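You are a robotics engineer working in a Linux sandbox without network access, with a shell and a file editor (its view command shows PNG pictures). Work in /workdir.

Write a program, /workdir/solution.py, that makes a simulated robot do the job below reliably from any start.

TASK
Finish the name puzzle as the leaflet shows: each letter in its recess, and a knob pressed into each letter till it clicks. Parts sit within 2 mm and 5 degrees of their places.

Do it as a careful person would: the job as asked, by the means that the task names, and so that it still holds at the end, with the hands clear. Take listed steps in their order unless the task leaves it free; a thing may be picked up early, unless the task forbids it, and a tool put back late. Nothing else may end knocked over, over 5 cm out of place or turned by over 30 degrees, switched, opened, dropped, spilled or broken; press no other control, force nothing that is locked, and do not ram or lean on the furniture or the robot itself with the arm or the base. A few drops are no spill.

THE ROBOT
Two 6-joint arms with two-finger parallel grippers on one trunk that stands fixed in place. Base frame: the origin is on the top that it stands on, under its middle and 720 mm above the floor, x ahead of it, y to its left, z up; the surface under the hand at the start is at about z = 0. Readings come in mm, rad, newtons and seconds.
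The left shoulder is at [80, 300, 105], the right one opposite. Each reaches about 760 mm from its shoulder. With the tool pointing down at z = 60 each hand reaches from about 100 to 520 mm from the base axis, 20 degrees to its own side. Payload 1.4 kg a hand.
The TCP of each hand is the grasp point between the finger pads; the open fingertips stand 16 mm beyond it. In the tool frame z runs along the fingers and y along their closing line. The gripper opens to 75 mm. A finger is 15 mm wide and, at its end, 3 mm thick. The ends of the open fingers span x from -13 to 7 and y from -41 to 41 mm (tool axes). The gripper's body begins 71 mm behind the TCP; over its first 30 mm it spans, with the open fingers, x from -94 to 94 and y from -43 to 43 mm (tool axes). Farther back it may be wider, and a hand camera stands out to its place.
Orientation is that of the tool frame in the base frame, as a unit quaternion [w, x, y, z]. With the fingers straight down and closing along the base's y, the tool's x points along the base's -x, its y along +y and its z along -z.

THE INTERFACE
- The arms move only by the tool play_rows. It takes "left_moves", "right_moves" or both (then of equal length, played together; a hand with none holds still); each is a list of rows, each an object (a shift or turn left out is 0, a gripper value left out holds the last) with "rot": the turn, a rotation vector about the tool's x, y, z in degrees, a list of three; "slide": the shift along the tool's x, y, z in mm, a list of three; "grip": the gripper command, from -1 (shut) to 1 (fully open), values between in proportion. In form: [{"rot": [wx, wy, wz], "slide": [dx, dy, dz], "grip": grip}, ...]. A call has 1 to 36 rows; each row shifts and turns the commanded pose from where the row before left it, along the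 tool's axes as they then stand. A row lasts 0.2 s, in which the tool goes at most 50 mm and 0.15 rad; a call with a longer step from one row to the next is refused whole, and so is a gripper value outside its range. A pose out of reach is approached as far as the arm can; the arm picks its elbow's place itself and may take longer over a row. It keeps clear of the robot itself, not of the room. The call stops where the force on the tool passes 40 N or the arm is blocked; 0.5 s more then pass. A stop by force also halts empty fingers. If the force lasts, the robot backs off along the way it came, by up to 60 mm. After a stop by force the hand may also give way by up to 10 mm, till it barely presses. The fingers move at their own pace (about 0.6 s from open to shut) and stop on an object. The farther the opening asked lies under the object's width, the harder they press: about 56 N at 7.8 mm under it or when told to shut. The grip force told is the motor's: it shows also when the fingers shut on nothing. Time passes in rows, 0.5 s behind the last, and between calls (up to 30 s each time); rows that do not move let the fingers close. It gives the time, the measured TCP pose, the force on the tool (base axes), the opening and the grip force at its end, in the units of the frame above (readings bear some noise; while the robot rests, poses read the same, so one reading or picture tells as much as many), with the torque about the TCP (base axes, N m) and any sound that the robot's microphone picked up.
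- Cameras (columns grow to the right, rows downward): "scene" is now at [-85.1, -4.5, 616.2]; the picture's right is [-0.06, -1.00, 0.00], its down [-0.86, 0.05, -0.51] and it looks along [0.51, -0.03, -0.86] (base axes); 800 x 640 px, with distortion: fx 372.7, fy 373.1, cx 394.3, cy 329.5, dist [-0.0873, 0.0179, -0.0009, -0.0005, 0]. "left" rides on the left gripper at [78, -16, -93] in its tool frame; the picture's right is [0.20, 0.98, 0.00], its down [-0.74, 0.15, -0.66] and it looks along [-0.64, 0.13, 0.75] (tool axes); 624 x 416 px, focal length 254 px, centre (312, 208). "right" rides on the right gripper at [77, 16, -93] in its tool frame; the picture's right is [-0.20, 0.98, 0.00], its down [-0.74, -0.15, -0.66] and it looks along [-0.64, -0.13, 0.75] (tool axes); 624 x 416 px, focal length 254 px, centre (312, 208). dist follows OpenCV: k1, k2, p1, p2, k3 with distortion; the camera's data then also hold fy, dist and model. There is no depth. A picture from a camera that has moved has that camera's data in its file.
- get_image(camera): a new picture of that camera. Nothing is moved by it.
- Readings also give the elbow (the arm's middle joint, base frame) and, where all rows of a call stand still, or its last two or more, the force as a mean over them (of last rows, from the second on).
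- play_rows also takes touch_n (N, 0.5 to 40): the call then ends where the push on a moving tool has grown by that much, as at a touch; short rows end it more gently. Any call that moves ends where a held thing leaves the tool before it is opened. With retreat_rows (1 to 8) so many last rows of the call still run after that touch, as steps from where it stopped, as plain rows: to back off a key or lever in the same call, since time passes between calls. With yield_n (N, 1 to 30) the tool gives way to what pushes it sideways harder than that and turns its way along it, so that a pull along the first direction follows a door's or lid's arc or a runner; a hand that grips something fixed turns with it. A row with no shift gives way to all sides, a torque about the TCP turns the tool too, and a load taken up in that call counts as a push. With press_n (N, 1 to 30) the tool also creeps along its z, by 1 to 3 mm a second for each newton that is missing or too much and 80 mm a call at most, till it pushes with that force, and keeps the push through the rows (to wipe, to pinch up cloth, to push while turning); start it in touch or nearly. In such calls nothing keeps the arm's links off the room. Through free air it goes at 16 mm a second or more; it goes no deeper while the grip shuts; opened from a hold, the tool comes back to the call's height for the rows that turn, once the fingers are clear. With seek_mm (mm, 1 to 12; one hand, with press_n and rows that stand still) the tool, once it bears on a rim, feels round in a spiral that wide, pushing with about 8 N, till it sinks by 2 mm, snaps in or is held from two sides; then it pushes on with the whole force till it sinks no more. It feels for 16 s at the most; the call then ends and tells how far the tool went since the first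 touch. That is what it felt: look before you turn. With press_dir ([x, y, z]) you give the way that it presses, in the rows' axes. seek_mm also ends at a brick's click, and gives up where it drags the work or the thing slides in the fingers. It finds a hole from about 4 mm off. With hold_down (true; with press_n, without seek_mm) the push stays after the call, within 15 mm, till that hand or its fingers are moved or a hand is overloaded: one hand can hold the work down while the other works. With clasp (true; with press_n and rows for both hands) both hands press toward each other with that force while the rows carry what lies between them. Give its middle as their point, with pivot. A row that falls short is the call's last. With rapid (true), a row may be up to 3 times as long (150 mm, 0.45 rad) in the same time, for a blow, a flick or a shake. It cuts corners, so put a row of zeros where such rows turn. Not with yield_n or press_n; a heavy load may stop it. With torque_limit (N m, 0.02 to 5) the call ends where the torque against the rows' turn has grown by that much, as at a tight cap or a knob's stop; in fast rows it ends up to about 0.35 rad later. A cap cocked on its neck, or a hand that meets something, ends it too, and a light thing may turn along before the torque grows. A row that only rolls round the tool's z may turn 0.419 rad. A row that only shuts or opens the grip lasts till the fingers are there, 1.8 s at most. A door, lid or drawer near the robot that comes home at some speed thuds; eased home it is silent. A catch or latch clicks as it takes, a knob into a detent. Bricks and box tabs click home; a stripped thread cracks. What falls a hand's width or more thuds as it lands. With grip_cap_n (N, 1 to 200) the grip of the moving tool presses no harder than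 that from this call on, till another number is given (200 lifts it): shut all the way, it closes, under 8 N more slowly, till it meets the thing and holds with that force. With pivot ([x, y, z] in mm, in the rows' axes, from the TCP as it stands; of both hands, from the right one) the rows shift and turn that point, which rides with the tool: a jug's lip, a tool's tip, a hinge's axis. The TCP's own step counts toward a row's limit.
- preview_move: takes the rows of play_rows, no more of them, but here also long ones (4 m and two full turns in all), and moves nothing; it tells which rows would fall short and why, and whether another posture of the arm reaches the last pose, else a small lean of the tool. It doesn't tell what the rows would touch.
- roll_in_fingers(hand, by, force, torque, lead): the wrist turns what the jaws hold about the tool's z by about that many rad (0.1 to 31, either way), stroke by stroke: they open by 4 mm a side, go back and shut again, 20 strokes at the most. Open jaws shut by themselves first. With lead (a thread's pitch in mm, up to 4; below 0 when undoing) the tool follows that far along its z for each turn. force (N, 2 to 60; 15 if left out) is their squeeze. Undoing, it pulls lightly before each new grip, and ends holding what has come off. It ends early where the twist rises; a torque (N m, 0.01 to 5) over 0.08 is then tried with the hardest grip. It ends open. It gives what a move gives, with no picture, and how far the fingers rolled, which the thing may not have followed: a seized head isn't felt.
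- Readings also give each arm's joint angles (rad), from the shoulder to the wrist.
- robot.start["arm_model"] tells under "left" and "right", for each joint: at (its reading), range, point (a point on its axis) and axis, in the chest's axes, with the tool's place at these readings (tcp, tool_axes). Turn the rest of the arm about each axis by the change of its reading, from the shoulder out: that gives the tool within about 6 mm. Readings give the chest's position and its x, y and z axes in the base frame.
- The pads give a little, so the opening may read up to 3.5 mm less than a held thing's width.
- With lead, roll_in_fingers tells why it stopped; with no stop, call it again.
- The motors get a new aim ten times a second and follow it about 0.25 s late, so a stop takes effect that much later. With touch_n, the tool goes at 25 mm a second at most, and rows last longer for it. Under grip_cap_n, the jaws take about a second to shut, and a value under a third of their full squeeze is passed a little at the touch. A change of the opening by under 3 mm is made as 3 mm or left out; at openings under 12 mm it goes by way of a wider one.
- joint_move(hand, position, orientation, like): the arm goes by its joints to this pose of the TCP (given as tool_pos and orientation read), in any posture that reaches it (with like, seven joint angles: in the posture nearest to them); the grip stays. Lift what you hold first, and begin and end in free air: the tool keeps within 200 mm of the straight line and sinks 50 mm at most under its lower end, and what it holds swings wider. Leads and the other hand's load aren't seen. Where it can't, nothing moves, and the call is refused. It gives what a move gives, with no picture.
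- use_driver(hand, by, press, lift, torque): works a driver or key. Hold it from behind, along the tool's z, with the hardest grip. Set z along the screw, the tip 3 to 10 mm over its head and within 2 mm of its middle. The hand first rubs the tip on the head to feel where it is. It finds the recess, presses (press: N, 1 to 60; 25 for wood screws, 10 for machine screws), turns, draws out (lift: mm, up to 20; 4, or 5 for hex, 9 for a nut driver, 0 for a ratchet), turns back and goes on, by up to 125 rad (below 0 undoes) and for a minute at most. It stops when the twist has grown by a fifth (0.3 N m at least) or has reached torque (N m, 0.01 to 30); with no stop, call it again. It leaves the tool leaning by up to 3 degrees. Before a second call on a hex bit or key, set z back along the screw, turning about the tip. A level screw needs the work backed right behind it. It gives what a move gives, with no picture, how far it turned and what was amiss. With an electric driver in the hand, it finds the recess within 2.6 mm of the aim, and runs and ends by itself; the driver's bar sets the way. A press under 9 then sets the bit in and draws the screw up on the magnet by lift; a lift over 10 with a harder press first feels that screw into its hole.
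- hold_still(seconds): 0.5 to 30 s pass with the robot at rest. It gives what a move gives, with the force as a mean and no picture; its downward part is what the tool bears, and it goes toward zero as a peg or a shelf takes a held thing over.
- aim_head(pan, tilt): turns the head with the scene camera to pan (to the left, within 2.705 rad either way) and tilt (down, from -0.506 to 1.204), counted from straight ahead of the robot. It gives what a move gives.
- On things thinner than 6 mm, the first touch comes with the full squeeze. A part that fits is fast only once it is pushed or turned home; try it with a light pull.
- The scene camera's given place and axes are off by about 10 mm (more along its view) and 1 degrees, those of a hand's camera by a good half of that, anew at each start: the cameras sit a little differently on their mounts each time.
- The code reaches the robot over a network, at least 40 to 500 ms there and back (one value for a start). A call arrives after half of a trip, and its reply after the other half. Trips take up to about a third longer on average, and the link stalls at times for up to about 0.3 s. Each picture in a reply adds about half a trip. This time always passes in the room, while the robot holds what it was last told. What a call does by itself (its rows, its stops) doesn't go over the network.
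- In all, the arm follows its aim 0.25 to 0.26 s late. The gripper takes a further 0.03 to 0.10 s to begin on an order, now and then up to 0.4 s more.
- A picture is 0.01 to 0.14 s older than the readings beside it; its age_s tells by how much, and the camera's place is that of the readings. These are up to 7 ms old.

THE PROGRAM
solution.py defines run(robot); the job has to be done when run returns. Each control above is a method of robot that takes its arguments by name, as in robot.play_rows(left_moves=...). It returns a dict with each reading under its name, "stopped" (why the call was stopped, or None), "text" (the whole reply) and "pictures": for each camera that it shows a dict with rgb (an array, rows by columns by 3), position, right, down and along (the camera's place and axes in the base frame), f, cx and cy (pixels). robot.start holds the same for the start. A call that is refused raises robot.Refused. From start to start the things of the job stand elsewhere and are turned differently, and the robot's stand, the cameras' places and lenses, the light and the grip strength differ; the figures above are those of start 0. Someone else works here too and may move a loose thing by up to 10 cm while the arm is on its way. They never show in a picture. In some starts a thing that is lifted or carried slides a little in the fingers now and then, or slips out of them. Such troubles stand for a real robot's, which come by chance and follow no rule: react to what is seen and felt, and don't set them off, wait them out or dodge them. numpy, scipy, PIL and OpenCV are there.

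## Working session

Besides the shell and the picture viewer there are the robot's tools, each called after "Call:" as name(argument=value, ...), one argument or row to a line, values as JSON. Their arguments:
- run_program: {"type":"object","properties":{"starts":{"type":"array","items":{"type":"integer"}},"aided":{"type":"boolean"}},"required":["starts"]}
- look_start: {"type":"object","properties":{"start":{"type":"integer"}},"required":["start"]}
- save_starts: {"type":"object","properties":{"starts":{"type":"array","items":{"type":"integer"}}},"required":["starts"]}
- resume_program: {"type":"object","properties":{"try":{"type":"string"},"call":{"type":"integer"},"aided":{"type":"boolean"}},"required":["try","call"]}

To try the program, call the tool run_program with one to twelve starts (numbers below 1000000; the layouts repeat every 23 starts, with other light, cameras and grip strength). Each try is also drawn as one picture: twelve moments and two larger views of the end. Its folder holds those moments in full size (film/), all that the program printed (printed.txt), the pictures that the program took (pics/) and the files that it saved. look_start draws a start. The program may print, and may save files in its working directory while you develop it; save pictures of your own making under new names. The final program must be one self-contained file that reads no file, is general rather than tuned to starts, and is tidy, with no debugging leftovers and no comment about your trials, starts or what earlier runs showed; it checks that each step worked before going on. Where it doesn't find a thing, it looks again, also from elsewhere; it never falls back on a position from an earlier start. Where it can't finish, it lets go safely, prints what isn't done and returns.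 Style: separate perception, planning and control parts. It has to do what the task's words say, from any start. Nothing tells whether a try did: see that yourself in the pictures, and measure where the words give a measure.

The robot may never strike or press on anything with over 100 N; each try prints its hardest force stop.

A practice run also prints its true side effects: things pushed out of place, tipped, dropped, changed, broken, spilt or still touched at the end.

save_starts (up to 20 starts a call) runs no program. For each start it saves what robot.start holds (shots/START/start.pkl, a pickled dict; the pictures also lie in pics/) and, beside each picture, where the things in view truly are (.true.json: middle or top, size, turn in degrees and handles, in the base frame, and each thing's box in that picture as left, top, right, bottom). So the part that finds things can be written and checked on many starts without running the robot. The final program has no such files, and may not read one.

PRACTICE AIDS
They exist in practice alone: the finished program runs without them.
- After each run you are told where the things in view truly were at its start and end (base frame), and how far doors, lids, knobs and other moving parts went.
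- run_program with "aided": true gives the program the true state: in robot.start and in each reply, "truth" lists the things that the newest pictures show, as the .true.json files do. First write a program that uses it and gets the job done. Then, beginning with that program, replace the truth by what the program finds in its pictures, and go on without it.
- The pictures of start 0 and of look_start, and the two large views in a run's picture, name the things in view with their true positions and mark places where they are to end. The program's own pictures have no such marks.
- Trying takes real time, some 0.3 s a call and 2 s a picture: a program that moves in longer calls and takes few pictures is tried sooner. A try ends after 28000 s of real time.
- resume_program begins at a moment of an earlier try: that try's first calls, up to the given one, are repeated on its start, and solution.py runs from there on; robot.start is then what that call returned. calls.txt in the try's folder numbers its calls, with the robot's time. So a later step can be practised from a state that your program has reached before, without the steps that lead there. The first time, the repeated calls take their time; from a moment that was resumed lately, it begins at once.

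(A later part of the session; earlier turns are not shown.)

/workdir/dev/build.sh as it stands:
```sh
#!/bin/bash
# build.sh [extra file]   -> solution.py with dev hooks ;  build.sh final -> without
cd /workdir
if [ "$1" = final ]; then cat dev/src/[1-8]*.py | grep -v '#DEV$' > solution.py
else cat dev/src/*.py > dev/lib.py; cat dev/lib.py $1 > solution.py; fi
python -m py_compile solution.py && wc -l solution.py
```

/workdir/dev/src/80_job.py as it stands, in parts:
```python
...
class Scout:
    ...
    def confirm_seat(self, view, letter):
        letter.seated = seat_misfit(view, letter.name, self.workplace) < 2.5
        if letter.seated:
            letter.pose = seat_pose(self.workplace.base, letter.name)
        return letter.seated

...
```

```bash
cd /workdir/dev/src; sed -n 300,560p 80_job.py
```

```text
            view = arm.look()
            held = find_held_letter(view, arm.part.name, arm.tool, arm.held)
        require(held is not None, f"the {arm.part.name} is not seen well in the fingers")
        arm.held, arm.part.pose = held, arm.tool @ held
        if arm.part.name == "knob": trace("   held knob", place(held), swing_of(held) / DEG, held[1, 2] / DEG, arm.opening); LOG[-1]["knobs"] = [arm.part.pose]  #DEV
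        else: LOG[-1]["letter"] = (arm.part.name, arm.part.pose)  #DEV
        view.hide_part(arm.part)
        view.hide_knobs(self.workplace)
        return view

    def aim(self, arm, goal, find_mouth, rim):
        """The tool pose that has the held part's foot in the mouth of a hole, as a new view shows both.

        A view tells badly how far off the foot is.  The tool's pose at a touch on the hole's rim tells that.
        """
        view = self.check_hold(arm)
        mouth, foot = find_mouth(view), carry(arm.held, arm.part.foot)
        if isinstance(arm.part, Letter):
            goal = mouth @ invert(arm.held)
            require(self.body.obstacles().room_of_arm(arm.chain, arm.chain.joints_for(goal), arm.opening) > 3,
                    f"the {arm.part.name} has slid too far in the fingers")
        else:
            require((goal @ arm.held)[2, 2] < -np.cos(9 * DEG), "the knob has swung in the fingers")
        seen = carry(arm.tool, foot)
        if rim is not None:
            seen = view.on_plane(view.pixels(seen), mouth[2, 3] + seen[2] - carry(rim, foot)[2])
        trace("   aim", seen - place(mouth), "depth", seen[2] - carry(arm.tool, foot)[2])  #DEV
        return shift(place(mouth) - carry(goal @ invert(arm.tool), seen)) @ goal

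    def work_in(self, arm, goal, find_mouth, depth, lookout, offset=None):
        """Lower the held part from over a hole to some depth in it, with a last look from a small height.

        With an offset, the part first feels for the rim there.  Where it stays on the rim, it is lifted and aimed anew.
        """
        goal, rim, left = self.aim(arm, goal, find_mouth, None), None, 0.0
        for attempt in range(8):
            foot = carry(arm.held, arm.part.foot)
            arm.slide(raised(goal, left + lookout + 4))
            if rim is None and offset is not None:
                left = arm.lower(raised(goal @ shift(offset), -depth), foot, 1.2, 2.5, depth) - depth
            else:
                arm.lower(raised(goal, left + lookout), foot, 1.0, 2.0)
                goal = self.aim(arm, goal, find_mouth, rim)
                scatter = at_height(RANDOM.normal(0, 0.5, 2), 0) * (attempt > 2)
                left = arm.lower(shift(scatter - depth * Z) @ goal, foot, 0.5, 2.0, depth) - depth
                if left < -2.7:
                    trace("   in", left, attempt)  #DEV
                    return
            trace("   left", left)  #DEV
            require(left < 6, f"something lies in the way of the {arm.part.name}")
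            if rim is None or left > 0:
                rim = arm.tool
            else:
                left = 0.0
        raise Setback(f"the {arm.part.name} does not go in")

    def lay_down(self, arm, tool):
        """Lay a held part on the board, and let it go there."""
        require(tool is not None, f"there is no free spot for the {arm.part.name}")
        self.body.hover(arm, tool, HOVER)
        arm.slide(raised(tool, 12))
        left = arm.lower(raised(tool, -4), place(arm.held), 2.5, 3.0, 4)
        trace("   laid", left - 4, place(tool))  #DEV
        require(left < 10, f"something lies where the {arm.part.name} was to go")
        arm.part.pose = arm.tool @ arm.held
        arm.let_go(4)
        arm.rise(HOVER)

    def push_aside(self, part, pick_cost):
        """Push a part with the shut fingers to where it can be taken."""
        plan = plan_push(part, self.body.arms, self.body.obstacles(part), pick_cost)
        require(plan, f"the {part.name} can neither be taken nor pushed")
        arm, start, end = plan
        trace("   push", arm.hand, carry(start, FINGER_END * Z), carry(end, FINGER_END * Z), start[:3, 2])  #DEV
        arm.grip(0, FIRM_GRIP)
        self.body.hover(arm, start, LOW_HOVER)
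        require(arm.lower(start, FINGER_END * Z, 2.0, 3.0) < 4, "something is in the way of the fingers")
        way = place(end) - place(start)
        arm.guide([*between(start, end, np.linspace(0, 1, int(length(way) / 4) + 2)), end], FINGER_END * Z)
        part.pose = shift(way - 7 * unit(way)) @ part.pose
        arm.slide(shift(-3 * unit(way)) @ arm.tool)
        arm.rise(LOW_HOVER)

    # ---- letters

    def do_letter(self, letter):
        self.scout.inspect_letter(letter)
        if letter.seated:
            return
        moves = plan_letter(letter, self.body.arms, self.body.obstacles(letter))
        if not moves:
            self.push_aside(letter, letter_pick_cost)
            return
        move = self.choose(moves)
        trace("   move", move.arm.hand, move.final, move.cost, move.grasp.width, move.grasp.gap, np.arcsin(move.grasp.tool[2, 0]) / DEG)  #DEV
        self.take_letter(move.arm, letter, move.grasp)
        if move.final:
            self.seat_letter(move.arm, letter, move.goal)
        else:
            self.lay_down(move.arm, move.goal @ invert(move.arm.held))

    def take_letter(self, arm, letter, grasp):
        arm.grip(grasp.width + 2 * grasp.gap)
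        self.body.hover(arm, letter.pose @ grasp.tool, HOVER)
        fit = fit_letter(arm.look(), letter.name, letter.pose, (8, 5, 3, 2, 2), trust((4, 4, 1.5), (0.02, 0.02, 0.05)))
        trace("   hover", D(invert(letter.pose) @ fit.pose), fit.support, fit.count); LOG[-1]["letter"] = (letter.name, fit.pose)  #DEV
        require(fit.support > 0.5 and fit.count >= 25, f"the {letter.name} is not seen under the hand")
        letter.pose = fit.pose
        goal = letter.pose @ grasp.tool
        arm.slide(raised(goal, 13))
        require(arm.lower(goal, FINGER_END * Z, 1.2, 3.0) < 3.5, "something is in the way of the fingers")
        offset = place(invert(arm.tool) @ goal) * [1, 0, 1]
        self.shut_on(arm, letter, grasp.width)
        arm.held = shift(offset) @ invert(grasp.tool)
        arm.rise(HOVER)
        self.check_hold(arm)

    def seat_letter(self, arm, letter, seat):
        flip = invert(seat_pose(self.workplace.base, letter.name)) @ seat

        def find_mouth(view):
            return raised(find_seat(view, letter.name, self.workplace, True) @ flip, RECESS_DEPTH)
        self.body.hover(arm, seat @ invert(arm.held), HOVER + 10)
        self.work_in(arm, None, find_mouth, RECESS_DEPTH, 3.0, offset=[1.5, 2.5, 0])
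        letter.pose = seat
        arm.let_go(3)
        arm.rise(HOVER)
        require(self.scout.confirm_seat(self.scout.look(arm), letter), f"the {letter.name} is not seen lying in its recess")

    # ---- knobs

    def do_knob(self, letter):
        if not self.workplace.knobs:
            self.scout.knobs_on_base |= self.setbacks > 1
            self.scout.search(letter.middle, 140)
            require(self.workplace.knobs, "no further knob is to be found")
        knob = self.scout.inspect_knob(min(self.workplace.knobs, key=lambda knob: self.trouble_with(knob, letter)))
        moves = plan_knob(knob, letter.mouth, self.body.arms, self.body.obstacles(knob), 8)
        if not moves or (self.setbacks % 3 == 2 and min(move.cost for move in moves) > 6):
            self.push_aside(knob, knob_pick_cost)
            return
        move = self.choose(moves)
        trace("   move", move.arm.hand, move.final, move.cost, move.grasp.gap, swing_of(invert(move.grasp.tool)) / DEG, (knob.pose @ move.grasp.tool)[2, :2] / DEG, place(invert(move.grasp.tool)))  #DEV
        self.take_knob(move.arm, knob, move.grasp)
        if move.final:
            self.swing_knob(move.arm)
            self.insert_knob(move.arm, letter)
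        else:
            self.lay_down(move.arm, plan_laying(move.arm, self.body.obstacles()))

    def trouble_with(self, knob, letter):
        """How awkward a knob is for a letter; those behind the base go first, while no knobs stand in the way."""
        moves = plan_knob(knob, letter.mouth, self.body.arms, self.body.obstacles(knob), 1)
        u, v, _ = carry(invert(self.workplace.base), knob.middle)
        return (min([move.cost for move in moves], default=16) + 60 * max(0.55 - knob.clarity, 0)
                - 12 * (abs(u) < 200 and v > 0) + RANDOM.uniform(0, 2 * self.setbacks))

    def take_knob(self, arm, knob, grasp):
        opening = grasp.width + 2 * grasp.gap
        arm.grip(opening)
        self.body.hover(arm, knob.pose @ grasp.tool, LOW_HOVER + 2.5)
        view = arm.look(margin=1)
        seen = find_knob_again(view, knob.pose)
        trace("   hover", seen is not None and D(invert(knob.pose) @ seen)); LOG[-1]["knobs"] = [knob.pose if seen is None else seen]  #DEV
        require(seen is not None, "the knob is not seen under the hand")
        knob.pose = seen
        goal = knob.pose @ grasp.tool
        tips = carry(goal, fingertips(opening))
        beyond = 5.0 * ((tips[:, 2] - self.workplace.floor(tips, 1.5)).min() < 1.5)
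        left = arm.lower(raised(goal, -beyond), FINGER_END * Z, 1.2, 3.0, beyond + 8) - beyond
        trace("   touch", left, beyond)  #DEV
        require(left < 5, "something is in the way of the fingers")
        if beyond:  # the fingers have felt the floor, and with it how far off the knob is
            sight = view.eye - place(knob.pose)
            knob.pose = shift(sight / sight[2] * left) @ knob.pose
        self.shut_on(arm, knob, grasp.width)
        arm.held = shift(place(arm.held) * [1, 0, 1]) @ turn(Y, swing_of(arm.held))
        trace("   expected", place(arm.held), swing_of(arm.held) / DEG)  #DEV
        arm.rise(LOW_HOVER + 2.5)
        self.check_hold(arm)

    def swing_knob(self, arm):
        """Swing the held knob into line with the fingers."""
        for _ in range(5):
            if is_in_line(arm.held):
                return
            _, face, lean = plan_pivot(arm, arm.held, self.body.obstacles())
            require(face is not None, "there is no place to swing the knob")
            trace("   pivot", place(invert(self.workplace.base) @ face), lean / DEG)  #DEV
            back = -face[:3, 0]
            self.body.hover(arm, shift(5 * back) @ pivot_path(face, arm.held, lean, np.zeros(1))[0], 14)
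            self.check_hold(arm)
            path = pivot_path(face, arm.held, lean, np.linspace(0, 1, 11))
            run_up = shift(np.outer([5, 2], back)) @ path[0]
            arm.lower(run_up[0], carry(arm.held, KNOB_TIP * Z), 1.5, 4.0)
            arm.grip(0, LIGHT_GRIP)
            arm.guide([*run_up, *path, path[-1], path[-1]], place(arm.held))
            arm.grip(0, FIRM_GRIP)
            arm.held = shift(place(arm.held)) @ turn(Y, GOOD_SWING)
            arm.slide(shift(5 * back) @ arm.tool)
            arm.rise(HOVER)
            self.check_hold(arm)
        require(is_in_line(arm.held), "the knob does not swing into line")

    def insert_knob(self, arm, letter):
        def find_mouth(view):
            fit = fit_letter(view, letter.name, letter.pose, (6, 4, 3, 2, 2), trust((2, 2, 0.7), (0.005, 0.005, 0.03)), with_foot=False)
            trace("   letter", D(invert(letter.pose) @ fit.pose), fit.support, fit.count); LOG[-1]["letter"] = (letter.name, fit.pose)  #DEV
            letter.seated = fit.support > 0.5 and fit.count >= 20
            require(letter.seated, f"the {letter.name} is not seen under the knob")
            return replace(letter, pose=fit.pose).mouth
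        cost, goal = plan_insertion(arm, arm.held, letter.mouth, self.body.obstacles())
        require(np.isfinite(cost), "the knob can't be brought to its hole as it is held")
        self.body.hover(arm, goal, HOVER)
        snaps = arm.snaps
        self.work_in(arm, goal, find_mouth, PEG_LENGTH - 3, 12.0)
        if arm.snaps == snaps:
            gone = arm.press(carry(arm.held, Knob.foot), 9)
            require(gone < 9 or arm.snaps > snaps, "the knob gives way in the fingers")
        self.workplace.forget(arm.part)
        letter.has_knob, letter.clicked = True, arm.snaps > snaps
        arm.let_go(6)
        arm.rise(HOVER)

    def press_knob(self, letter):
        """Press home, with the shut fingers, a knob that was left in its hole without a click."""
        plans = [(*plan_insertion(arm, AT_FINGERTIPS, letter.mouth, self.body.obstacles(letter)), arm) for arm in self.body.arms]
        cost, goal, arm = min(plans, key=lambda plan: plan[0] + RANDOM.uniform(0, 2 * self.setbacks))
        require(np.isfinite(cost), "the knob can't be reached")
        arm.grip(0, FIRM_GRIP)
        self.body.hover(arm, goal, LOW_HOVER)
        snaps = arm.snaps
        letter.has_knob = arm.lower(raised(goal, -6), FINGER_END * Z, 1.0, 2.5, 8) > 2
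        self.scout.knobs_on_base |= not letter.has_knob
        require(letter.has_knob, "no knob stands in the hole")
        arm.press(FINGER_END * Z, 7)
        letter.clicked = arm.snaps > snaps
        arm.rise(HOVER)
        require(letter.clicked, "the knob does not click")


def run(robot):
    job = Job(Counted(robot))  #DEV
    try: return job.run()  #DEV
    finally: trace_save(base=job.workplace and job.workplace.base)  #DEV
    Job(robot).run()
```

```bash
cd /workdir; sed -i 's/seat_misfit(view, letter.name, self.workplace) < 2.5/seat_misfit(view, letter.name, self.workplace) < 3.0/' dev/src/80_job.py; dev/build.sh
```

```text
2485 solution.py
```

Call:
run_program(
  starts=[1,6,12],
)

```text
start 1: the program crashed; ended at 1875 s after 1136 calls; force stops 0; side effects: none; picture: runs/023_start1/film.png
truly, at the start (base frame, mm): puzzle letter middle [335.0, -305.0, 14.0], turned -12.0 degrees; puzzle letter middle [289.0, -478.0, 12.0], turned -33.0 degrees; puzzle letter middle [177.0, 257.0, 14.0], turned -145.0 degrees; puzzle letter middle [198.0, -395.0, 14.0], turned 47.0 degrees; puzzle letter middle [376.0, 191.0, 14.0], turned -93.0 degrees; puzzle knob middle [391.0, 340.0, 12.0], turned -44.0 degrees; puzzle knob middle [239.0, 159.0, 12.0], turned 124.0 degrees; puzzle knob middle [303.0, 264.0, 12.0], turned 87.0 degrees; puzzle knob middle [371.0, -122.0, 12.0], turned -63.0 degrees; puzzle knob middle [188.0, -280.0, 12.0], turned 170.0 degrees; name puzzle base middle [295.0, -50.0, 12.0], turned -90.0 degrees; project board middle [275.0, -50.0, 8.0], turned -90.0 degrees; leaflet middle [528.0, -99.0, 273.0], turned -94.0 degrees; yellow t-shirt middle [140.0, 540.0, 32.0], its own corners (two of the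 hem, then the upper outer ends) [[144.0, 461.0, 1.0], [141.0, 533.0, 1.0], [244.0, 579.0, 1.0], [65.0, 479.0, 1.0]], the middle of its top edge [165.0, 634.0, 2.0], 21% lying open; filled resin mould middle [700.0, 230.0, 146.0], turned 90.0 degrees; dish of teal paint middle [710.0, 340.0, 148.0], turned 90.0 degrees
truly, at the end (base frame, mm): puzzle letter middle [295.0, 78.0, 21.0], turned -90.0 degrees; puzzle letter middle [296.0, 10.0, 21.0], turned -90.0 degrees; puzzle letter middle [295.0, -55.0, 21.0], turned 90.0 degrees; puzzle letter middle [295.0, -120.0, 21.0], turned -90.0 degrees; puzzle letter middle [295.0, -182.0, 21.0], turned -90.0 degrees; puzzle knob middle [391.0, 340.0, 12.0], turned -45.0 degrees; puzzle knob middle [311.0, 10.0, 34.0], turned 79.0 degrees; puzzle knob middle [282.0, 265.0, 12.0], turned -165.0 degrees; puzzle knob middle [295.0, 78.0, 34.0], turned -57.0 degrees; puzzle knob middle [295.0, -55.0, 34.0], turned -101.0 degrees; yellow t-shirt middle [140.0, 540.0, 32.0], its own corners (two of the hem, then the upper outer ends) [[144.0, 461.0, 1.0], [141.0, 533.0, 1.0], [244.0, 579.0, 1.0], [65.0, 479.0, 1.0]], the middle of its top edge [165.0, 634.0, 2.0], 21% lying open
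d: a pose is beyond the right arm's reach.
Setback at the E: a pose is beyond the right arm's reach.
Setback while freeing the right hand: a pose is beyond the right arm's reach.
Setback at the E: something is in the way of the fingers.
Setback while freeing the right hand: a pose is beyond the right arm's reach.
Setback at the E: a pose is beyond the right arm's reach.
Setback while freeing the right hand: a pose is beyond the right arm's reach.
Setback at the E: the right arm was stopped: stopped in row 28 (right hand): the arm was blocked; the commanded pose is now the measured one.
Traceback (most recent call last):
  File "solution.py", line 2459, in run
    try: return job.run()  #DEV
                ~~~~~~~^^
  File "solution.py", line 2117, in run
    self.work()
    ~~~~~~~~~^^
  File "solution.py", line 2125, in work
    self.try_step(*steps[0])
    ~~~~~~~~~~~~~^^^^^^^^^^^
  File "solution.py", line 2143, in try_step
    step(letter)
    ~~~~^^^^^^^^
  File "solution.py", line 2359, in do_knob
    self.take_knob(move.arm, knob, move.grasp)
    ~~~~~~~~~~~~~~^^^^^^^^^^^^^^^^^^^^^^^^^^^^
  File "solution.py", line 2376, in take_knob
    self.body.hover(arm, knob.pose @ grasp.tool, LOW_HOVER + 2.5)
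    ~~~~~~~~~~~~~~~^^^^^^^^^^^^^^^^^^^^^^^^^^^^^^^^^^^^^^^^^^^^^^
  File "solution.py", line 1906, in hover
    self.go(arm, arm.chain.joints_for(raised(tool, height)))
    ~~~~~~~^^^^^^^^^^^^^^^^^^^^^^^^^^^^^^^^^^^^^^^^^^^^^^^^^
  File "solution.py", line 1903, in go
    self.travel(arm, joints, margin)
    ~~~~~~~~~~~^^^^^^^^^^^^^^^^^^^^^
  File "solution.py", line 1890, in travel
    waypoints = plan_path(arm.joints, joints, lambda path: obstacles.room_of_all(arm.chain, path, arm.opening, arm.load), margin)
  File "solution.py", line 1253, in plan_path
    if is_free(start, goal):
       ~~~~~~~^^^^^^^^^^^^^
  File "solution.py", line 1231, in is_free
    return np.array_equal(advance(a, b)[-1], b)
                          ~~~~~~~^^^^^^
  File "solution.py", line 1225, in advance
    line = joint_line(a, b, 0.02)
  File "solution.py", line 1211, in joint_line
    count = max(1, int(np.ceil(np.abs(end - start).max() / step)))
                   ~~~^^^^^^^^^^^^^^^^^^^^^^^^^^^^^^^^^^^^^^^^^^^
ValueError: cannot convert float NaN to integer

start 6: the program ran to its end; ended at 1781 s after 1143 calls; force stops 0; side effects: none; picture: runs/023_start6/film.png
truly, at the start (base frame, mm): puzzle letter middle [164.0, -117.0, 14.0], turned -128.0 degrees; puzzle letter middle [176.0, -245.0, 14.0], turned 103.0 degrees; puzzle letter middle [149.0, 590.0, 11.0], turned 179.0 degrees; puzzle letter middle [372.0, -219.0, 14.0], turned 31.0 degrees; puzzle letter middle [347.0, 467.0, 14.0], turned 18.0 degrees; puzzle knob middle [335.0, 525.0, 22.0], turned -90.0 degrees; puzzle knob middle [255.0, 616.0, 6.0], turned 90.0 degrees; puzzle knob middle [295.0, -167.0, 12.0], turned -77.0 degrees; puzzle knob middle [241.0, -103.0, 12.0], turned -4.0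 degrees; yellow t-shirt middle [140.0, 740.0, 32.0], its own corners (two of the hem, then the upper outer ends) [[144.0, 661.0, 1.0], [141.0, 733.0, 1.0], [244.0, 779.0, 1.0], [65.0, 679.0, 1.0]], the middle of its top edge [165.0, 834.0, 2.0], 21% lying open; round gift tag middle [715.0, -232.0, 154.0], turned 90.0 degrees; badge shell middle [725.0, -380.0, 143.0], turned 90.0 degrees; gift tag rack middle [715.0, -160.0, 147.0], turned 90.0 degrees; round gift tag middle [715.0, -160.0, 154.0], turned 90.0 degrees
truly, at the end (base frame, mm): puzzle letter middle [295.0, 278.0, 21.0], turned -90.0 degrees; puzzle letter middle [295.0, 211.0, 21.0], turned -90.0 degrees; puzzle letter middle [149.0, 591.0, 11.0], turned 180.0 degrees; puzzle letter middle [295.0, 81.0, 21.0], turned -89.0 degrees; puzzle letter middle [296.0, 18.0, 21.0], turned -90.0 degrees; puzzle knob middle [295.0, 278.0, 34.0], turned 89.0 degrees; puzzle knob middle [288.0, 30.0, 34.0], turned -65.0 degrees; puzzle knob middle [295.0, 92.0, 34.0], turned 169.0 degrees; puzzle knob middle [310.0, 211.0, 34.0], turned 56.0 degrees; yellow t-shirt middle [140.0, 740.0, 32.0], its own corners (two of the hem, then the upper outer ends) [[144.0, 661.0, 1.0], [141.0, 733.0, 1.0], [244.0, 779.0, 1.0], [65.0, 679.0, 1.0]], the middle of its top edge [165.0, 834.0, 2.0], 21% lying open
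Setback at the Z: the Z can neither be taken nor pushed.
Setback at the Z: the Z can neither be taken nor pushed.
Setback at the Z: the Z can neither be taken nor pushed.
Setback at the Z: the Z can neither be taken nor pushed.
Setback at the Z: the Z can neither be taken nor pushed.
Setback at the Z: the Z can neither be taken nor pushed.
Setback at the Z: the Z can neither be taken nor pushed.
Setback at the Z: the Z can neither be taken nor pushed.
Setback at the Z: the Z can neither be taken nor pushed.
Setback at the Z: the Z can neither be taken nor pushed.
Setback at the E: the fingers did not get hold of the E.
Setback at the E: the fingers did not get hold of the E.
Setback at the E: the left arm was stopped: stopped in row 1 (left hand): the held thing left the tool; the commanded pose is now the measured one.
Setback at the L: the knob has swung in the fingers.
Not done: the Z is not in its recess; no knob has clicked into the Z.

start 12: the program ran to its end; ended at 2594 s after 1653 calls; force stops 0; side effects: none; picture: runs/023_start12/film.png
truly, at the start (base frame, mm): puzzle letter middle [154.0, 88.0, 13.0], turned 63.0 degrees; puzzle letter middle [172.0, -123.0, 14.0], turned 73.0 degrees; puzzle letter middle [196.0, 437.0, 14.0], turned 129.0 degrees; puzzle letter middle [145.0, -4.0, 12.0], turned -117.0 degrees; puzzle letter middle [336.0, 525.0, 14.0], turned 174.0 degrees; puzzle knob middle [355.0, 617.0, 12.0], turned -66.0 degrees; puzzle knob middle [260.0, 636.0, 12.0], turned 9.0 degrees; puzzle knob middle [256.0, 532.0, 12.0], turned -113.0 degrees; puzzle knob middle [375.0, -79.0, 12.0], turned 69.0 degrees; puzzle knob middle [297.0, -191.0, 6.0], turned -32.0 degrees; yellow t-shirt middle [140.0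, 840.0, 32.0], its own corners (two of the hem, then the upper outer ends) [[144.0, 761.0, 1.0], [141.0, 833.0, 1.0], [244.0, 879.0, 1.0], [65.0, 779.0, 1.0]], the middle of its top edge [165.0, 934.0, 2.0], 21% lying open; project board middle [275.0, 250.0, 8.0], turned -90.0 degrees; name puzzle base middle [295.0, 250.0, 12.0], turned -90.0 degrees; badge shell middle [725.0, -280.0, 143.0], turned 90.0 degrees; badge shell middle [725.0, -355.0, 143.0], turned 90.0 degrees; badge shell middle [725.0, -430.0, 143.0], turned 90.0 degrees
truly, at the end (base frame, mm): puzzle letter middle [295.0, 378.0, 21.0], turned 90.0 degrees; puzzle letter middle [296.0, 311.0, 21.0], turned -90.0 degrees; puzzle letter middle [295.0, 245.0, 21.0], turned 90.0 degrees; puzzle letter middle [296.0, 181.0, 21.0], turned -90.0 degrees; puzzle letter middle [295.0, 120.0, 21.0], turned -90.0 degrees; puzzle knob middle [287.0, 132.0, 34.0], turned 123.0 degrees; puzzle knob middle [296.0, 192.0, 34.0], turned 109.0 degrees; puzzle knob middle [295.0, 378.0, 34.0], turned -111.0 degrees; puzzle knob middle [295.0, 245.0, 34.0], turned -102.0 degrees; puzzle knob middle [311.0, 311.0, 34.0], turned 124.0 degrees; yellow t-shirt middle [140.0, 840.0, 32.0], its own corners (two of the hem, then the upper outer ends) [[144.0, 761.0, 1.0], [141.0, 833.0, 1.0], [244.0, 879.0, 1.0], [65.0, 779.0, 1.0]], the middle of its top edge [165.0, 934.0, 2.0], 21% lying open
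Setback at the A: something is in the way of the fingers.
Setback at the A: a pose is beyond the left arm's reach.
Setback while freeing the left hand: a pose is beyond the left arm's reach.
Setback at the A: something is in the way of the fingers.
Setback while freeing the left hand: a pose is beyond the left arm's reach.
Setback at the A: something is in the way of the fingers.
Setback at the A: something is in the way of the fingers.
Not done: the H is not in its recess; the A is not in its recess.
```

```bash
ls /workdir/runs | tail -4
```

```text
022_start0
023_start1
023_start12
023_start6
```

```bash
cd /workdir/runs; for d in 023_start1 023_start6 023_start12; do echo $d; ls -l --time-style=full-iso $d | sort -k6,7 | awk '{print $7,$9}' | sed -n '2,4p;$p'; ls $d/pics | wc -l; done; grep -v "      lower\|      guide\|      press\|   base \|checkpoint" 023_start1/trace.txt | cut -c1-170
```

```text
023_start1
00:00:00.000000000 calls.txt
00:00:00.000000000 film.png
22:04:33.343082770 solution.py
22:47:56.958385033 film
212
023_start6
00:00:00.000000000 calls.txt
00:00:00.000000000 film.png
22:04:32.495254573 solution.py
22:44:48.862377100 film
242
023_start12
00:00:00.000000000 calls.txt
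00:00:00.000000000 film.png
22:04:32.917722615 solution.py
23:01:21.062418949 film
278
[1] calibrated right 7 [299.11 -42.79  18.  ] -89.70 0.59
[1] calibrated left 7 [294.94 -45.01  18.  ] -89.27 0.60
[1]    letter H [ 339.74 -300.66    5.35] 168.84 [-1.19 -0.4 ] 0.91 174
[1]    letter A [ 301.64 -472.92   -0.99] -157.92 [-15.55 -14.22] 0.57 68
[1]    letter Z [173.52 261.61   8.24] 36.16 [ 1.07 -0.95] 0.81 124
[1]    letter E [ 202.6  -393.29    6.33] 46.96 [-0.78 -0.35] 1.00 153
[1]    letter L [372.32 198.02   6.78] -92.10 [-2.62 -2.31] 0.92 120
[2]    knob 0.83 [ 371.5  -116.45   11.65] [-0.5  -0.86 -0.12] 0
[3]    knob 0.86 [ 371.74 -114.46   11.65] [-0.51 -0.85 -0.12] 1
[4]    letter L [371.15 196.71   8.29] -92.48 [-0.94 -1.76] 0.95 123
[4]    knob 0.88 [300.16 270.7   11.65] [-0.81  0.57 -0.12] 0
[4]    knob 0.75 [391.46 362.24   9.56] [ 0.5   0.78 -0.38] 0
[5]    knob 0.92 [299.02 270.08  11.65] [-0.82  0.56 -0.12] 1
[5]    knob 0.85 [236.11 163.6   11.65] [-0.99 -0.07 -0.12] 0
[6]    letter Z [169.59 261.15   6.76] 36.19 [-0.73  0.21] 1.00 102
[7]    letter Z [170.94 263.21  10.34] -144.17 [-0.7  -0.46] 0.92 121
[7]    knob 0.50 [296.74 269.05  11.65] [-0.82  0.56 -0.12] 1
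[8]    letter H [ 341.26 -302.77    3.74] 168.83 [-1.31  0.27] 0.96 169
[8]    knob 0.86 [ 191.27 -278.32   11.65] [-0.65 -0.75 -0.12] 0
[8]    knob 0.75 [ 372.93 -116.5    11.65] [-0.49 -0.86 -0.12] 1
[8] searched 4 ['H', 'A', 'Z', 'E', 'L'] [(0.86, array([ 372., -114.,   12.])), (0.75, array([391., 362.,  10.])), (0.92, array([299., 270.,  12.])), (0.85, array([236., 
[8] ===== do_letter H 200.40
[9]    letter H [ 340.11 -300.53    7.25] 168.44 [0.11 0.23] 0.98 150
[9]    move right True 4.05 46 7.50 12.00
[10]    hover [-0.81  1.03  0.36 -0.04 -0.67  0.16] 0.91 135
[10]    grip 44.80 46
[11]       held 0.89 114 [-0.2  -0.15  0.15 -0.11  0.08  0.1 ]
[11]       held 0.89 114 [-0.18 -0.16  0.12 -0.17  0.09  0.08]
[12]       held 0.91 116 [-0.12 -0.01  0.39 -0.18 -0.49 -0.16]
[12]       held 0.91 116 [-0.11 -0.03  0.37 -0.26 -0.49 -0.19]
[12]       seat 1.00 103 [ 0.03  0.29 -0.05 -0.01  0.06 -0.  ]
[12]    aim [-0.23 -2.83 34.51] depth 0.00
[12]    left -1.60
[13]       held 0.64 81 [-0.06  0.11 -0.18 -1.14  1.78 -0.45]
[13]       held 0.63 82 [-0.12 -0.14 -0.22 -2.08  2.16 -0.6 ]
[13]       seat 0.98 98 [ 0.9   0.74 -0.09 -0.    0.06  0.01]
[13]    aim [ 1.23 -0.66  3.68] depth 0.94
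[13]    in -4.36 1
[14]       seat 1.00 101 [ 0.91  1.1  -0.29 -0.    0.07 -0.02]
[14]    recess H 0.89 100 [ 0.14  0.64  1.1   2.4   0.32 -0.42] 2.39 misfit 1.59
[14] ===== do_letter A 285.90
[15]    letter A [ 300.09 -476.13    1.92] -32.60 [5.84 9.32] 0.80 73
[15]    move right True 2.14 49.80 7.50 12.00
[16]    hover [-2.59 -1.56  1.96 -0.07  1.57 -1.25] 0.83 75
[16]    grip 49.80 49.80
[17]       held 0.83 88 [ 2.64  1.1  -7.74  2.65 -0.78 -2.63]
[17]       held 0.88 93 [ 2.53  1.37 -7.44  3.6  -0.84 -2.47]
[18]       held 0.76 79 [-0.74 -0.44  1.84 -1.27  4.33  1.22]
[18]       held 0.76 79 [-0.73 -0.47  1.77 -1.43  4.68  1.32]
[18]       seat 0.87 168 [-0.87 -0.12  0.62  0.01  0.01  0.3 ]
[18]    aim [-0.13 -2.86 34.64] depth 0.00
[18]    left -2.13
[19]       held 0.97 101 [ 0.18  0.04 -0.48 -0.37 -1.06 -0.27]
[19]       held 0.99 104 [ 0.92 -0.07 -1.31 -1.71 -2.49 -1.03]
[19]       seat 0.92 175 [ 0.59  0.71  0.07 -0.03 -0.04  0.05]
[19]    aim [-0.6   0.13  2.9 ] depth 1.32
[19]    left 0.46
[20]       held 0.77 80 [ 0.39 -0.01 -0.5  -0.42  0.46  0.1 ]
[20]       held 0.91 96 [ 1.58 -0.07 -1.61 -3.97 -0.41 -1.48]
[20]       seat 0.93 179 [ 0.6   0.49  0.25 -0.03 -0.06  0.14]
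[20]    aim [ 1.06 -1.73  4.17] depth -0.04
[20]    left 1.09
[21]       held 0.99 104 [-0.18 -0.12 -0.36  1.   -2.03  0.13]
[21]       held 0.98 102 [-0.97 -0.13  0.8   2.47 -0.67  0.89]
[21]       seat 0.95 165 [ 0.73  1.23  0.13 -0.06 -0.01 -0.05]
[21]    aim [-0.5   0.91  4.02] depth -0.86
[21]    left 1.68
[22]       held 0.98 103 [-0.3  -0.    0.53  0.39  0.12  0.14]
[22]       held 0.99 104 [-0.75 -0.01  1.16  1.18  0.84  0.58]
[22]       seat 0.90 171 [ 0.56  0.79  0.14 -0.04 -0.02  0.03]
[22]    aim [ 1.03 -0.09  3.85] depth -2.08
[22]    left -0.20
[23]       held 0.90 94 [ 0.34 -0.   -0.49 -0.14 -0.    0.05]
[23]       held 0.95 99 [ 0.98 -0.02 -1.35 -1.17 -1.15 -0.55]
[23]       seat 0.91 176 [ 0.28  0.64  0.15 -0.03  0.    0.05]
[23]    aim [-0.02 -0.25  3.37] depth -2.60
[23]    left -0.14
[24]       held 0.99 104 [-0.4  -0.03  0.58  0.2   0.09  0.1 ]
[24]       held 0.99 104 [-0.63 -0.03  0.9   0.64  0.48  0.34]
[24]       seat 0.90 172 [ 0.01  0.57  0.28 -0.03 -0.    0.08]
[24]    aim [0.97 0.02 3.53] depth -1.90
[24]    left -0.23
[25]       held 0.99 103 [ 0.14 -0.03 -0.25  0.05 -0.09  0.12]
[25]       held 0.99 103 [ 0.07 -0.03 -0.16  0.17  0.03  0.19]
[25]       seat 0.90 172 [ 0.67  1.42 -0.01 -0.06 -0.03 -0.03]
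[25]    aim [-0.65  0.73  2.7 ] depth -2.42
[25]    left -0.70
[25] SETBACK the A does not go in
[25]    laid 2.29 [207.59  -9.54  23.46]
[25] ===== do_letter A 613.70
[26]    letter A [179.12  -5.29   7.26] 78.33 [0.23 0.21] 0.98 87
[26]    move right True 1.79 49.80 7.50 12.00
[27]    hover [-0.42 -1.94 -1.92  0.14  1.3  -0.71] 0.76 68
[27]    grip 48.60 49.80
[28]       held 0.75 79 [ 1.35 -0.37  0.51 -0.63  0.96 -0.18]
[28]       held 0.80 85 [ 3.3  -0.93 -1.3  -3.45 -2.25 -1.78]
[29]       held 0.81 86 [ 0.94  0.06 -1.2  -0.47 -0.95 -0.22]
[29]       held 0.84 89 [ 1.81 -0.14 -2.11 -1.74 -2.41 -0.93]
[29]       seat 0.98 191 [0.43 0.89 0.18 0.01 0.01 0.07]
[29]    aim [ 0.66 -0.34 34.55] depth 0.00
[29]    left -0.65
[30]       held 0.92 98 [ 0.53  0.16 -1.05 -0.33 -0.65 -0.25]
[30]       held 0.96 102 [ 1.73 -0.12 -2.23 -2.03 -2.59 -1.19]
[30]       seat 0.93 174 [ 1.29  1.47 -0.21 -0.06 -0.1  -0.06]
[30]    aim [-0.89 -0.1   2.52] depth -0.79
[30]    in -3.25 1
[31]       seat 0.96 179 [ 0.29  1.05  0.1  -0.01  0.    0.05]
[31]    recess A 0.97 62 [ 0.86  0.83  0.99 -2.2  -1.23  0.23] 2.61 misfit 2.12
[31] ===== do_letter Z 696.50
[32]    letter Z [170.44 260.63   7.99] -144.01 [-0.65  1.06] 0.90 107
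[32]    knob 0.89 [234.79 162.75  11.65] [-0.99 -0.07 -0.12] 1
[32]    move left True 4.93 44 7.50 24.00
[33]    hover [-1.17 -0.81  0.11 -0.77 -0.18 -0.06] 0.92 110
[33]    grip 42.90 44
[34]       held 0.90 95 [-0.17 -0.13  0.03 -0.23 -0.47  0.57]
[34]       held 0.90 95 [-0.13 -0.16  0.01 -0.26 -0.57  0.61]
[35]       held 0.95 100 [-0.41  0.11 -0.17  0.71  1.17 -0.03]
[35]       held 0.94 101 [-0.4   0.27 -0.24  1.27  1.21  0.2 ]
[35]       seat 0.87 276 [ 1.02  0.74  0.38 -0.03 -0.01  0.12]
[35]    aim [-2.04  2.66 34.64] depth 0.00
[35]    left 0.57
[36]       held 0.90 95 [-0.42  0.17  0.97 -0.21  0.13 -0.19]
[36]       held 0.90 95 [-0.52  0.06  1.1  -0.58  0.25 -0.32]
[36]       seat 0.88 229 [ 0.32  1.72  0.16 -0.04  0.21  0.08]
[36]    aim [-2.2 -0.7  2.4] depth -0.41
[36]    in -5.33 1
[37]       seat 0.86 273 [ 0.37  2.3   0.56 -0.03 -0.01  0.2 ]
[37]    recess Z 1.00 82 [-0.79  0.03 -0.34 -0.61  0.14 -0.2 ] 0.01 misfit 1.27
[37] ===== do_letter E 800.20
[38]    letter E [ 203.86 -394.2     9.53] 47.19 [-2.47 -4.28] 0.88 121
[38]    move right True 0.68 56 7.50 12.00
[39]    hover [-0.28 -1.36  0.93  2.55 -2.11  0.19] 0.91 143
[39]    grip 55.10 56
[40]       held 0.99 138 [-0.38  0.12  1.67  1.17  0.53  0.33]
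[40]       held 0.99 141 [-0.46  0.23  1.82  1.81  0.49  0.73]
[41]       held 0.86 121 [ 0.05  0.12 -0.23  0.42  0.4   0.21]
[41]       held 0.86 120 [-0.01  0.17 -0.09  0.84  0.33  0.49]
[41]       seat 0.91 170 [ 1.84  0.77  0.01 -0.03 -0.15 -0.05]
[41]    aim [-0.81 -1.31 34.23] depth 0.00
[41]    left 1.51
[42]       held 0.76 109 [-0.02  0.13  0.03  0.32  0.12  0.21]
[42]       held 0.77 110 [ 0.31  0.18 -0.34  0.48  0.28  0.5 ]
[42]       seat 0.97 167 [ 2.09  1.08  0.37 -0.03 -0.06 -0.21]
[42]    aim [-0.43 -0.28  1.58] depth -1.50
[42]    in -3.90 1
[43]       seat 0.98 205 [ 2.17  1.07  0.02 -0.03 -0.24 -0.29]
[43]    recess E 0.98 96 [ 0.95 -0.7   0.59 -0.08 -0.39  0.14] 0.77 misfit 1.51
[43] ===== do_letter L 881.50
[44]    letter L [372.97 197.08   6.14] -92.53 [2.51 0.35] 0.97 87
[44]    knob 0.85 [299.71 270.08  11.65] [-0.82  0.56 -0.12] 1
[44]    move left False 9.73 40 7.50 -42.00
[45]    hover [-0.4  -1.42  1.46 -0.21  1.8  -1.01] 0.93 102
[45]    grip 38.80 40
[46]       held 1.00 87 [ 1.54 -0.36 -1.98 -0.04  0.1   0.23]
[46]       held 1.00 87 [ 2.04 -0.41 -2.71  0.07  0.07  0.31]
[46]    laid 2.76 [196.34 -98.14  30.02]
[46] ===== do_letter L 949.40
[47]    letter L [ 195.47 -133.39    8.51] -178.71 [-0.32  0.42] 0.98 88
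[47]    move right True 1.06 56 7.50 6.00
[48]    hover [-1.57 -0.53 -1.11 -0.28 -0.11 -0.31] 1.00 113
[48]    grip 55.10 56
[49]       held 0.79 72 [ 1.3  -0.24 -1.38 -0.33  1.   -0.07]
[49]       held 0.80 73 [ 1.43 -0.25 -1.71 -1.53  1.4  -0.67]
[50]       held 0.83 76 [-0.59  0.05  1.28  0.15 -0.47  0.1 ]
[50]       held 0.84 77 [-0.65  0.02  1.47  0.81 -0.7   0.5 ]
[50]       seat 0.89 179 [ 2.53  0.63  0.58  0.02  0.15 -0.16]
[50]    aim [-0.64  0.37 32.85] depth 0.00
[50]    left 0.22
[51]       held 0.85 77 [ 0.13  0.21 -0.62  0.31  1.61 -0.19]
[51]       held 0.86 78 [ 0.31  0.19 -0.93  0.75  1.79  0.08]
[51]       seat 0.91 153 [ 2.05  0.81  0.29  0.02  0.15 -0.21]
[51]    aim [-0.12 -1.17  3.37] depth -1.71
[51]    in -4.24 1
[52]       seat 0.93 214 [ 3.94  0.96  0.53 -0.02  0.23 -0.32]
[52]    recess L 0.99 86 [-0.49 -0.04 -0.66 -1.61 -1.49  0.5 ] 0.64 misfit 1.42
[52] ===== do_knob H 1040.90
[53]    knob 0.91 [ 373.14 -116.23   11.65] [-0.51 -0.85 -0.12] 0
[53]    move left True 9.33 7.00 -79.52 [-7.58 17.71] [ 2.26  0.   15.08]
[54]       again 0.88 67 0.98
[54]    hover [ 0.02 -0.22 -0.2   0.53 -0.33  0.01]
[54]    touch 2.13 5.00
[54]    grip 11.80 13.00
[54]    expected [ 3.99  0.   14.98] -79.36
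[55]       held 0.86 56 0.80 [ 5.95 -0.05 15.54] -78.35
[55]       held 0.73 34 0.78 [ 7.16 -0.02 15.13] -21.24
[55]    held knob [ 5.95 -0.05 15.54] -78.35 3.31 11.80
[55]    pivot [-181.   -22.    -8.5] 53.00
[56]       held 0.78 62 0.75 [ 5.99 -0.04 15.77] -82.95
[56]       held 0.84 31 0.87 [ 6.88  0.04 15.27] -21.57
[56]    held knob [ 5.99 -0.04 15.77] -82.95 2.04 11.80
[57]       held 0.69 58 0.81 [ 7.67  0.04 16.21] 12.54
[57]       held 0.69 58 0.81 [ 7.67  0.04 16.21] 12.54
[57]    held knob [ 7.67  0.04 16.21] 12.54 -1.24 11.40
[58]       held 0.78 59 0.88 [ 7.76 -0.03 16.27] 8.16
[58]       held 0.79 58 0.90 [ 7.78 -0.04 16.26] 8.14
[58]    held knob [ 7.76 -0.03 16.27] 8.16 0.14 11.40
[58]    letter [ 0.7  -0.67  0.02 -0.11  0.27  0.21] 0.92 102
[58]    aim [ 0.34 -0.7  21.59] depth 0.00
[59]       held 0.84 60 0.88 [ 7.54  0.06 16.2 ] 8.66
[59]       held 0.84 60 0.88 [ 7.54  0.06 16.2 ] 8.66
[59]    held knob [ 7.54  0.06 16.2 ] 8.66 -0.33 11.40
[59]    letter [-0.13 -0.15  0.14 -0.17  0.15  0.32] 0.85 93
[59]    aim [-2.16 -0.94 12.07] depth 0.00
[59]    in -4.27 0
[59] HEARD snap
[59] ===== do_knob A 1163.50
[60]    knob 0.92 [300.31 271.86  11.65] [-0.81  0.57 -0.12] 1
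[60]    knob 0.85 [236.28 164.45  11.65] [-0.99 -0.06 -0.12] 0
[60]    move left True 2.75 7.00 83.00 [ 0. -0.] [1.2 0.  9.5]
[61]       again 0.84 84 0.92
[61]    hover [ 0.09  1.11 -0.23 -0.29 -1.09 -0.  ]
[61]    touch 1.32 5.00
[61]    grip 11.80 13.00
[61]    expected [2.27 0.   9.24] 83.03
[62]       held 0.92 54 0.98 [2.58 0.08 9.75] 84.91
[62]       held 0.93 54 0.98 [2.54 0.09 9.79] 84.71
[62]    held knob [2.58 0.08 9.75] 84.91 -1.00 11.80
[62]    pivot [-20.  -52.   -8.5] 46.00
[63]       held 0.89 52 0.93 [ 2.29  0.19 10.28] 85.57
[63]       held 0.82 55 0.91 [ 1.76  0.15 10.16] 45.37
[63]    held knob [ 2.29  0.19 10.28] 85.57 -0.91 11.80
[64]       held 0.25 46 0.34 [ 1.31  1.25 10.02] -0.38
[64]       held 0.90 21 0.73 [ 0.49  0.54 10.38] -26.62
[64]    held knob [ 0.49  0.54 10.38] -26.62 1.64 11.40
[64]    pivot [-60.  -52.   -8.5] 46.00
[65]       held 0.85 18 0.94 [ 0.65  0.06 10.62] -28.22
[65]       held 0.66 19 0.80 [-2.38  0.08  9.92] -13.94
[65]    held knob [ 0.65  0.06 10.62] -28.22 -0.35 11.40
[66]       held 0.54 47 0.67 [ 1.67 -0.04 11.08] 12.47
[66]       held 0.58 43 0.67 [ 1.8  -0.14 11.04] 11.12
[66]    held knob [ 1.67 -0.04 11.08] 12.47 -0.22 11.40
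[67]       held 0.85 44 0.95 [ 1.34  0.01 11.35] 11.31
[67]       held 0.84 44 0.93 [ 1.34 -0.01 11.36] 11.24
[67]    held knob [ 1.34  0.01 11.35] 11.31 0.25 11.40
[67]    letter [ 1.34  0.47  0.01 -0.1  -0.01  0.17] 0.91 80
[67]    aim [ 0.99 -1.79 20.84] depth 0.00
[68]       held 0.87 46 0.96 [ 0.97  0.09 11.69] 12.22
[68]       held 0.87 46 0.96 [ 0.97  0.1  11.69] 12.22
[68]    held knob [ 0.97  0.09 11.69] 12.22 0.19 11.40
[68]    letter [ 1.07  0.65  0.   -0.12 -0.03 -0.42] 0.93 76
[68]    aim [ 0.49 -0.97 12.46] depth 0.00
[68]    in -5.05 0
[68] HEARD snap
[68] ===== do_knob Z 1315.00
[69]    knob 0.93 [ 192.48 -278.35   11.65] [-0.65 -0.75 -0.12] 0
[69]    move right True 2.80 7.00 67.00 [15.79  0.  ] [-1.01 -0.   10.33]
[70]       again 0.92 81 0.94
[70]    hover [ 0.07 -0.41 -0.42 -0.16  0.2  -0.  ]
[70]    touch 2.10 5.00
[70]    grip 11.80 13.00
[70]    expected [ 0.01  0.   10.61] 67.24
[71]       held 0.91 56 0.96 [ 0.76 -0.25 10.79] 69.19
[71]       held 0.91 56 0.96 [ 0.76 -0.25 10.79] 69.31
[71]    held knob [ 0.76 -0.25 10.79] 69.19 0.85 11.80
[71]    pivot [181.   -0.   -8.5] 46.00
[72]       held 0.89 52 0.98 [ 0.48 -0.19 11.25] 68.92
[72]       held 0.90 49 1.00 [ 0.57 -0.21 10.89] 50.84
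[72]    held knob [ 0.48 -0.19 11.25] 68.92 0.77 11.80
[73]       held 0.79 42 0.91 [-0.5   0.38 11.41] 6.86
[73]       held 0.79 43 0.91 [-0.48  0.39 11.4 ] 6.80
[73]    held knob [-0.5   0.38 11.41] 6.86 -1.08 11.80
[74]       held 0.63 39 0.82 [-0.66  0.63 11.59] 7.42
[74]       held 0.45 46 0.68 [-0.16 -0.2  11.27] 103.02
[74]    held knob [-0.66  0.63 11.59] 7.42 -1.98 11.80
[74]    letter [-0.1   1.16  0.09 -0.08  0.14 -0.25] 1.00 108
[74]    aim [-3.   -5.16 19.66] depth 0.00
[75]       held 0.56 42 0.73 [-0.62  0.42 11.69] 7.04
[75]       held 0.50 47 0.48 [-0.46 -1.38 11.18] 0.14
[75]    held knob [-0.62  0.42 11.69] 7.04 -1.28 11.80
[75]    letter [-0.09  0.84  0.14 -0.04  0.16 -0.32] 1.00 108
[75]    aim [-0.13  0.1  11.58] depth 0.00
[75]    in -5.05 0
[75] HEARD snap
[75] ===== do_knob E 1432.30
[76]    knob 0.82 [298.93 269.39  11.65] [-0.82  0.56 -0.12] 0
[76]    knob 0.67 [387.7  348.49   9.45] [-0.23 -0.97 -0.1 ] 1
[76]    move right True 6.78 7.00 -47.52 [-35.03 -17.71] [ 6.09 -0.   14.84]
[77]       again 0.84 59 0.73
[77]    hover [-0.76 -2.98  5.71 -0.44  0.16 -0.01]
[77]    touch 6.58 5.00
[77] SETBACK something is in the way of the fingers
[77] ===== do_knob E 1503.60
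[78]    knob 0.77 [300.5  268.96  11.65] [-0.82  0.56 -0.12] 0
[78]    move right True 6.78 7.00 -47.52 [-35.03 -17.71] [ 6.09 -0.   14.84]
[79]       again 0.88 57 0.85
[79]    hover [-0.96 -1.58  7.02  0.14 -0.06  0.  ]
[79]    touch 9.38 5.00
[79] SETBACK something is in the way of the fingers
[79] ===== do_knob E 1566.90
[80]    knob 0.86 [297.61 268.75  11.65] [-0.82  0.55 -0.12] 0
[80]    push left [316.37 275.36   8.89] [298.18 264.86   8.89] [ 0.3   0.17 -0.94]
[80] ===== do_knob E 1625.80
[81]    knob 0.85 [267.86 267.37  11.65] [-0.14  0.98 -0.12] 0
[81]    move right True 4.45 7.00 -51.11 [-29.9   -9.95] [ 5.37 -0.   12.71]
[82]       again 0.96 51 0.94
[82]    hover [-0.35 -1.34  2.81  0.33  0.32  0.  ]
[82] SETBACK a pose is beyond the right arm's reach
[82] ===== do_knob E 1665.60
[83]    knob 0.86 [270.04 266.05  11.65] [-0.13  0.98 -0.12] 0
[83]    knob 0.54 [388.63 346.97  11.18] [-0.23 -0.97 -0.1 ] 1
[83]    move right True 4.49 7.00 -51.11 [-29.9   -9.95] [ 5.37  0.   12.71]
[84]       again 0.94 54 0.94
[84]    hover [-0.49  0.77  3.95 -0.26  0.49 -0.  ]
[84] SETBACK a pose is beyond the right arm's reach
[84] ===== do_knob E 1713.70
[85]    knob 0.87 [268.3  266.51  11.65] [-0.14  0.98 -0.12] 0
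[85]    move right True 5.07 3.50 -51.11 [-29.9   -9.95] [ 5.37 -0.   11.98]
[86]       again 0.95 54 0.98
[86]    hover [-0.41 -0.91  3.16  0.42  0.38  0.01]
[86]    touch 5.18 5.00
[86] SETBACK something is in the way of the fingers
[86] ===== do_knob E 1787.70
[87]    knob 0.87 [275.68 270.73  11.65] [-0.42  0.9  -0.12] 0
[87]    move right True 6.53 3.50 -42.79 [-36.83  -0.  ] [6.34 0.   9.5 ]
[88]       again 0.90 56 0.91
[88]    hover [-0.49 -2.99  3.66  0.01  0.09  0.  ]
[88] SETBACK a pose is beyond the right arm's reach
[88] ===== do_knob E 1837.40
[88] STOPPED time_s: 1854.6
left_tool_pos: [95.3, 585.2, 278.0]
left_orientation: [0.25, -0.625, 0.702, 0.231]
left_contact_force: [0.5, -1.0, 0.1]
left_wrist_torque: [-0.01, 0.02, -0.02]
left_gripper_width: 74.9
left_grasp_force: 0.0
left_joint angles: [-1.435, -0.262, 0.0, 1.529, 1.182, 1.593, 0.01]
left_elbow: [53.1, 252.0, 360.1]
right_tool_pos: [132.5, -747.2, 346.6]
right_orientation: [0.316, 0.573, 0.704, -0.276]
right_contact_force: [0.7, 1.2, -1.5]
right_wrist_torque: [0.09, 0.0, -0.01]
right_gripper_width: 19.8
right_grasp_force: 0.1
right_joint angles: [-1.407, 0.684, 0.0, 0.014, 1.578, 1.567, -0.038]
right_elbow: [90.0, -483.9, 310.2]
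right joints allow a turn about the tool's z of: [0.0, 0.0]
chest position: [0.0, 0.0, 105.1]
chest axes: [[1.0, 0.0, 0.0], [0.0, 1.0, 0.0], [0.0, 0.0, 1.0]]
head pan, tilt: [0.098, 1.018]
stops so far: 1
stopped in row 28 (right hand): the arm was blocked; 
[88] SETBACK the right arm was stopped: stopped in row 28 (right hand): the arm was blocked; the commanded pose is now the measured one
[88] ===== do_knob E 1854.60
[89]    knob 0.90 [278.8  270.43  11.65] [-0.42  0.9  -0.12] 0
[89]    move right True 5.45 7.00 -43.11 [-36.27  -9.95] [ 6.26 -0.   11.88]
```

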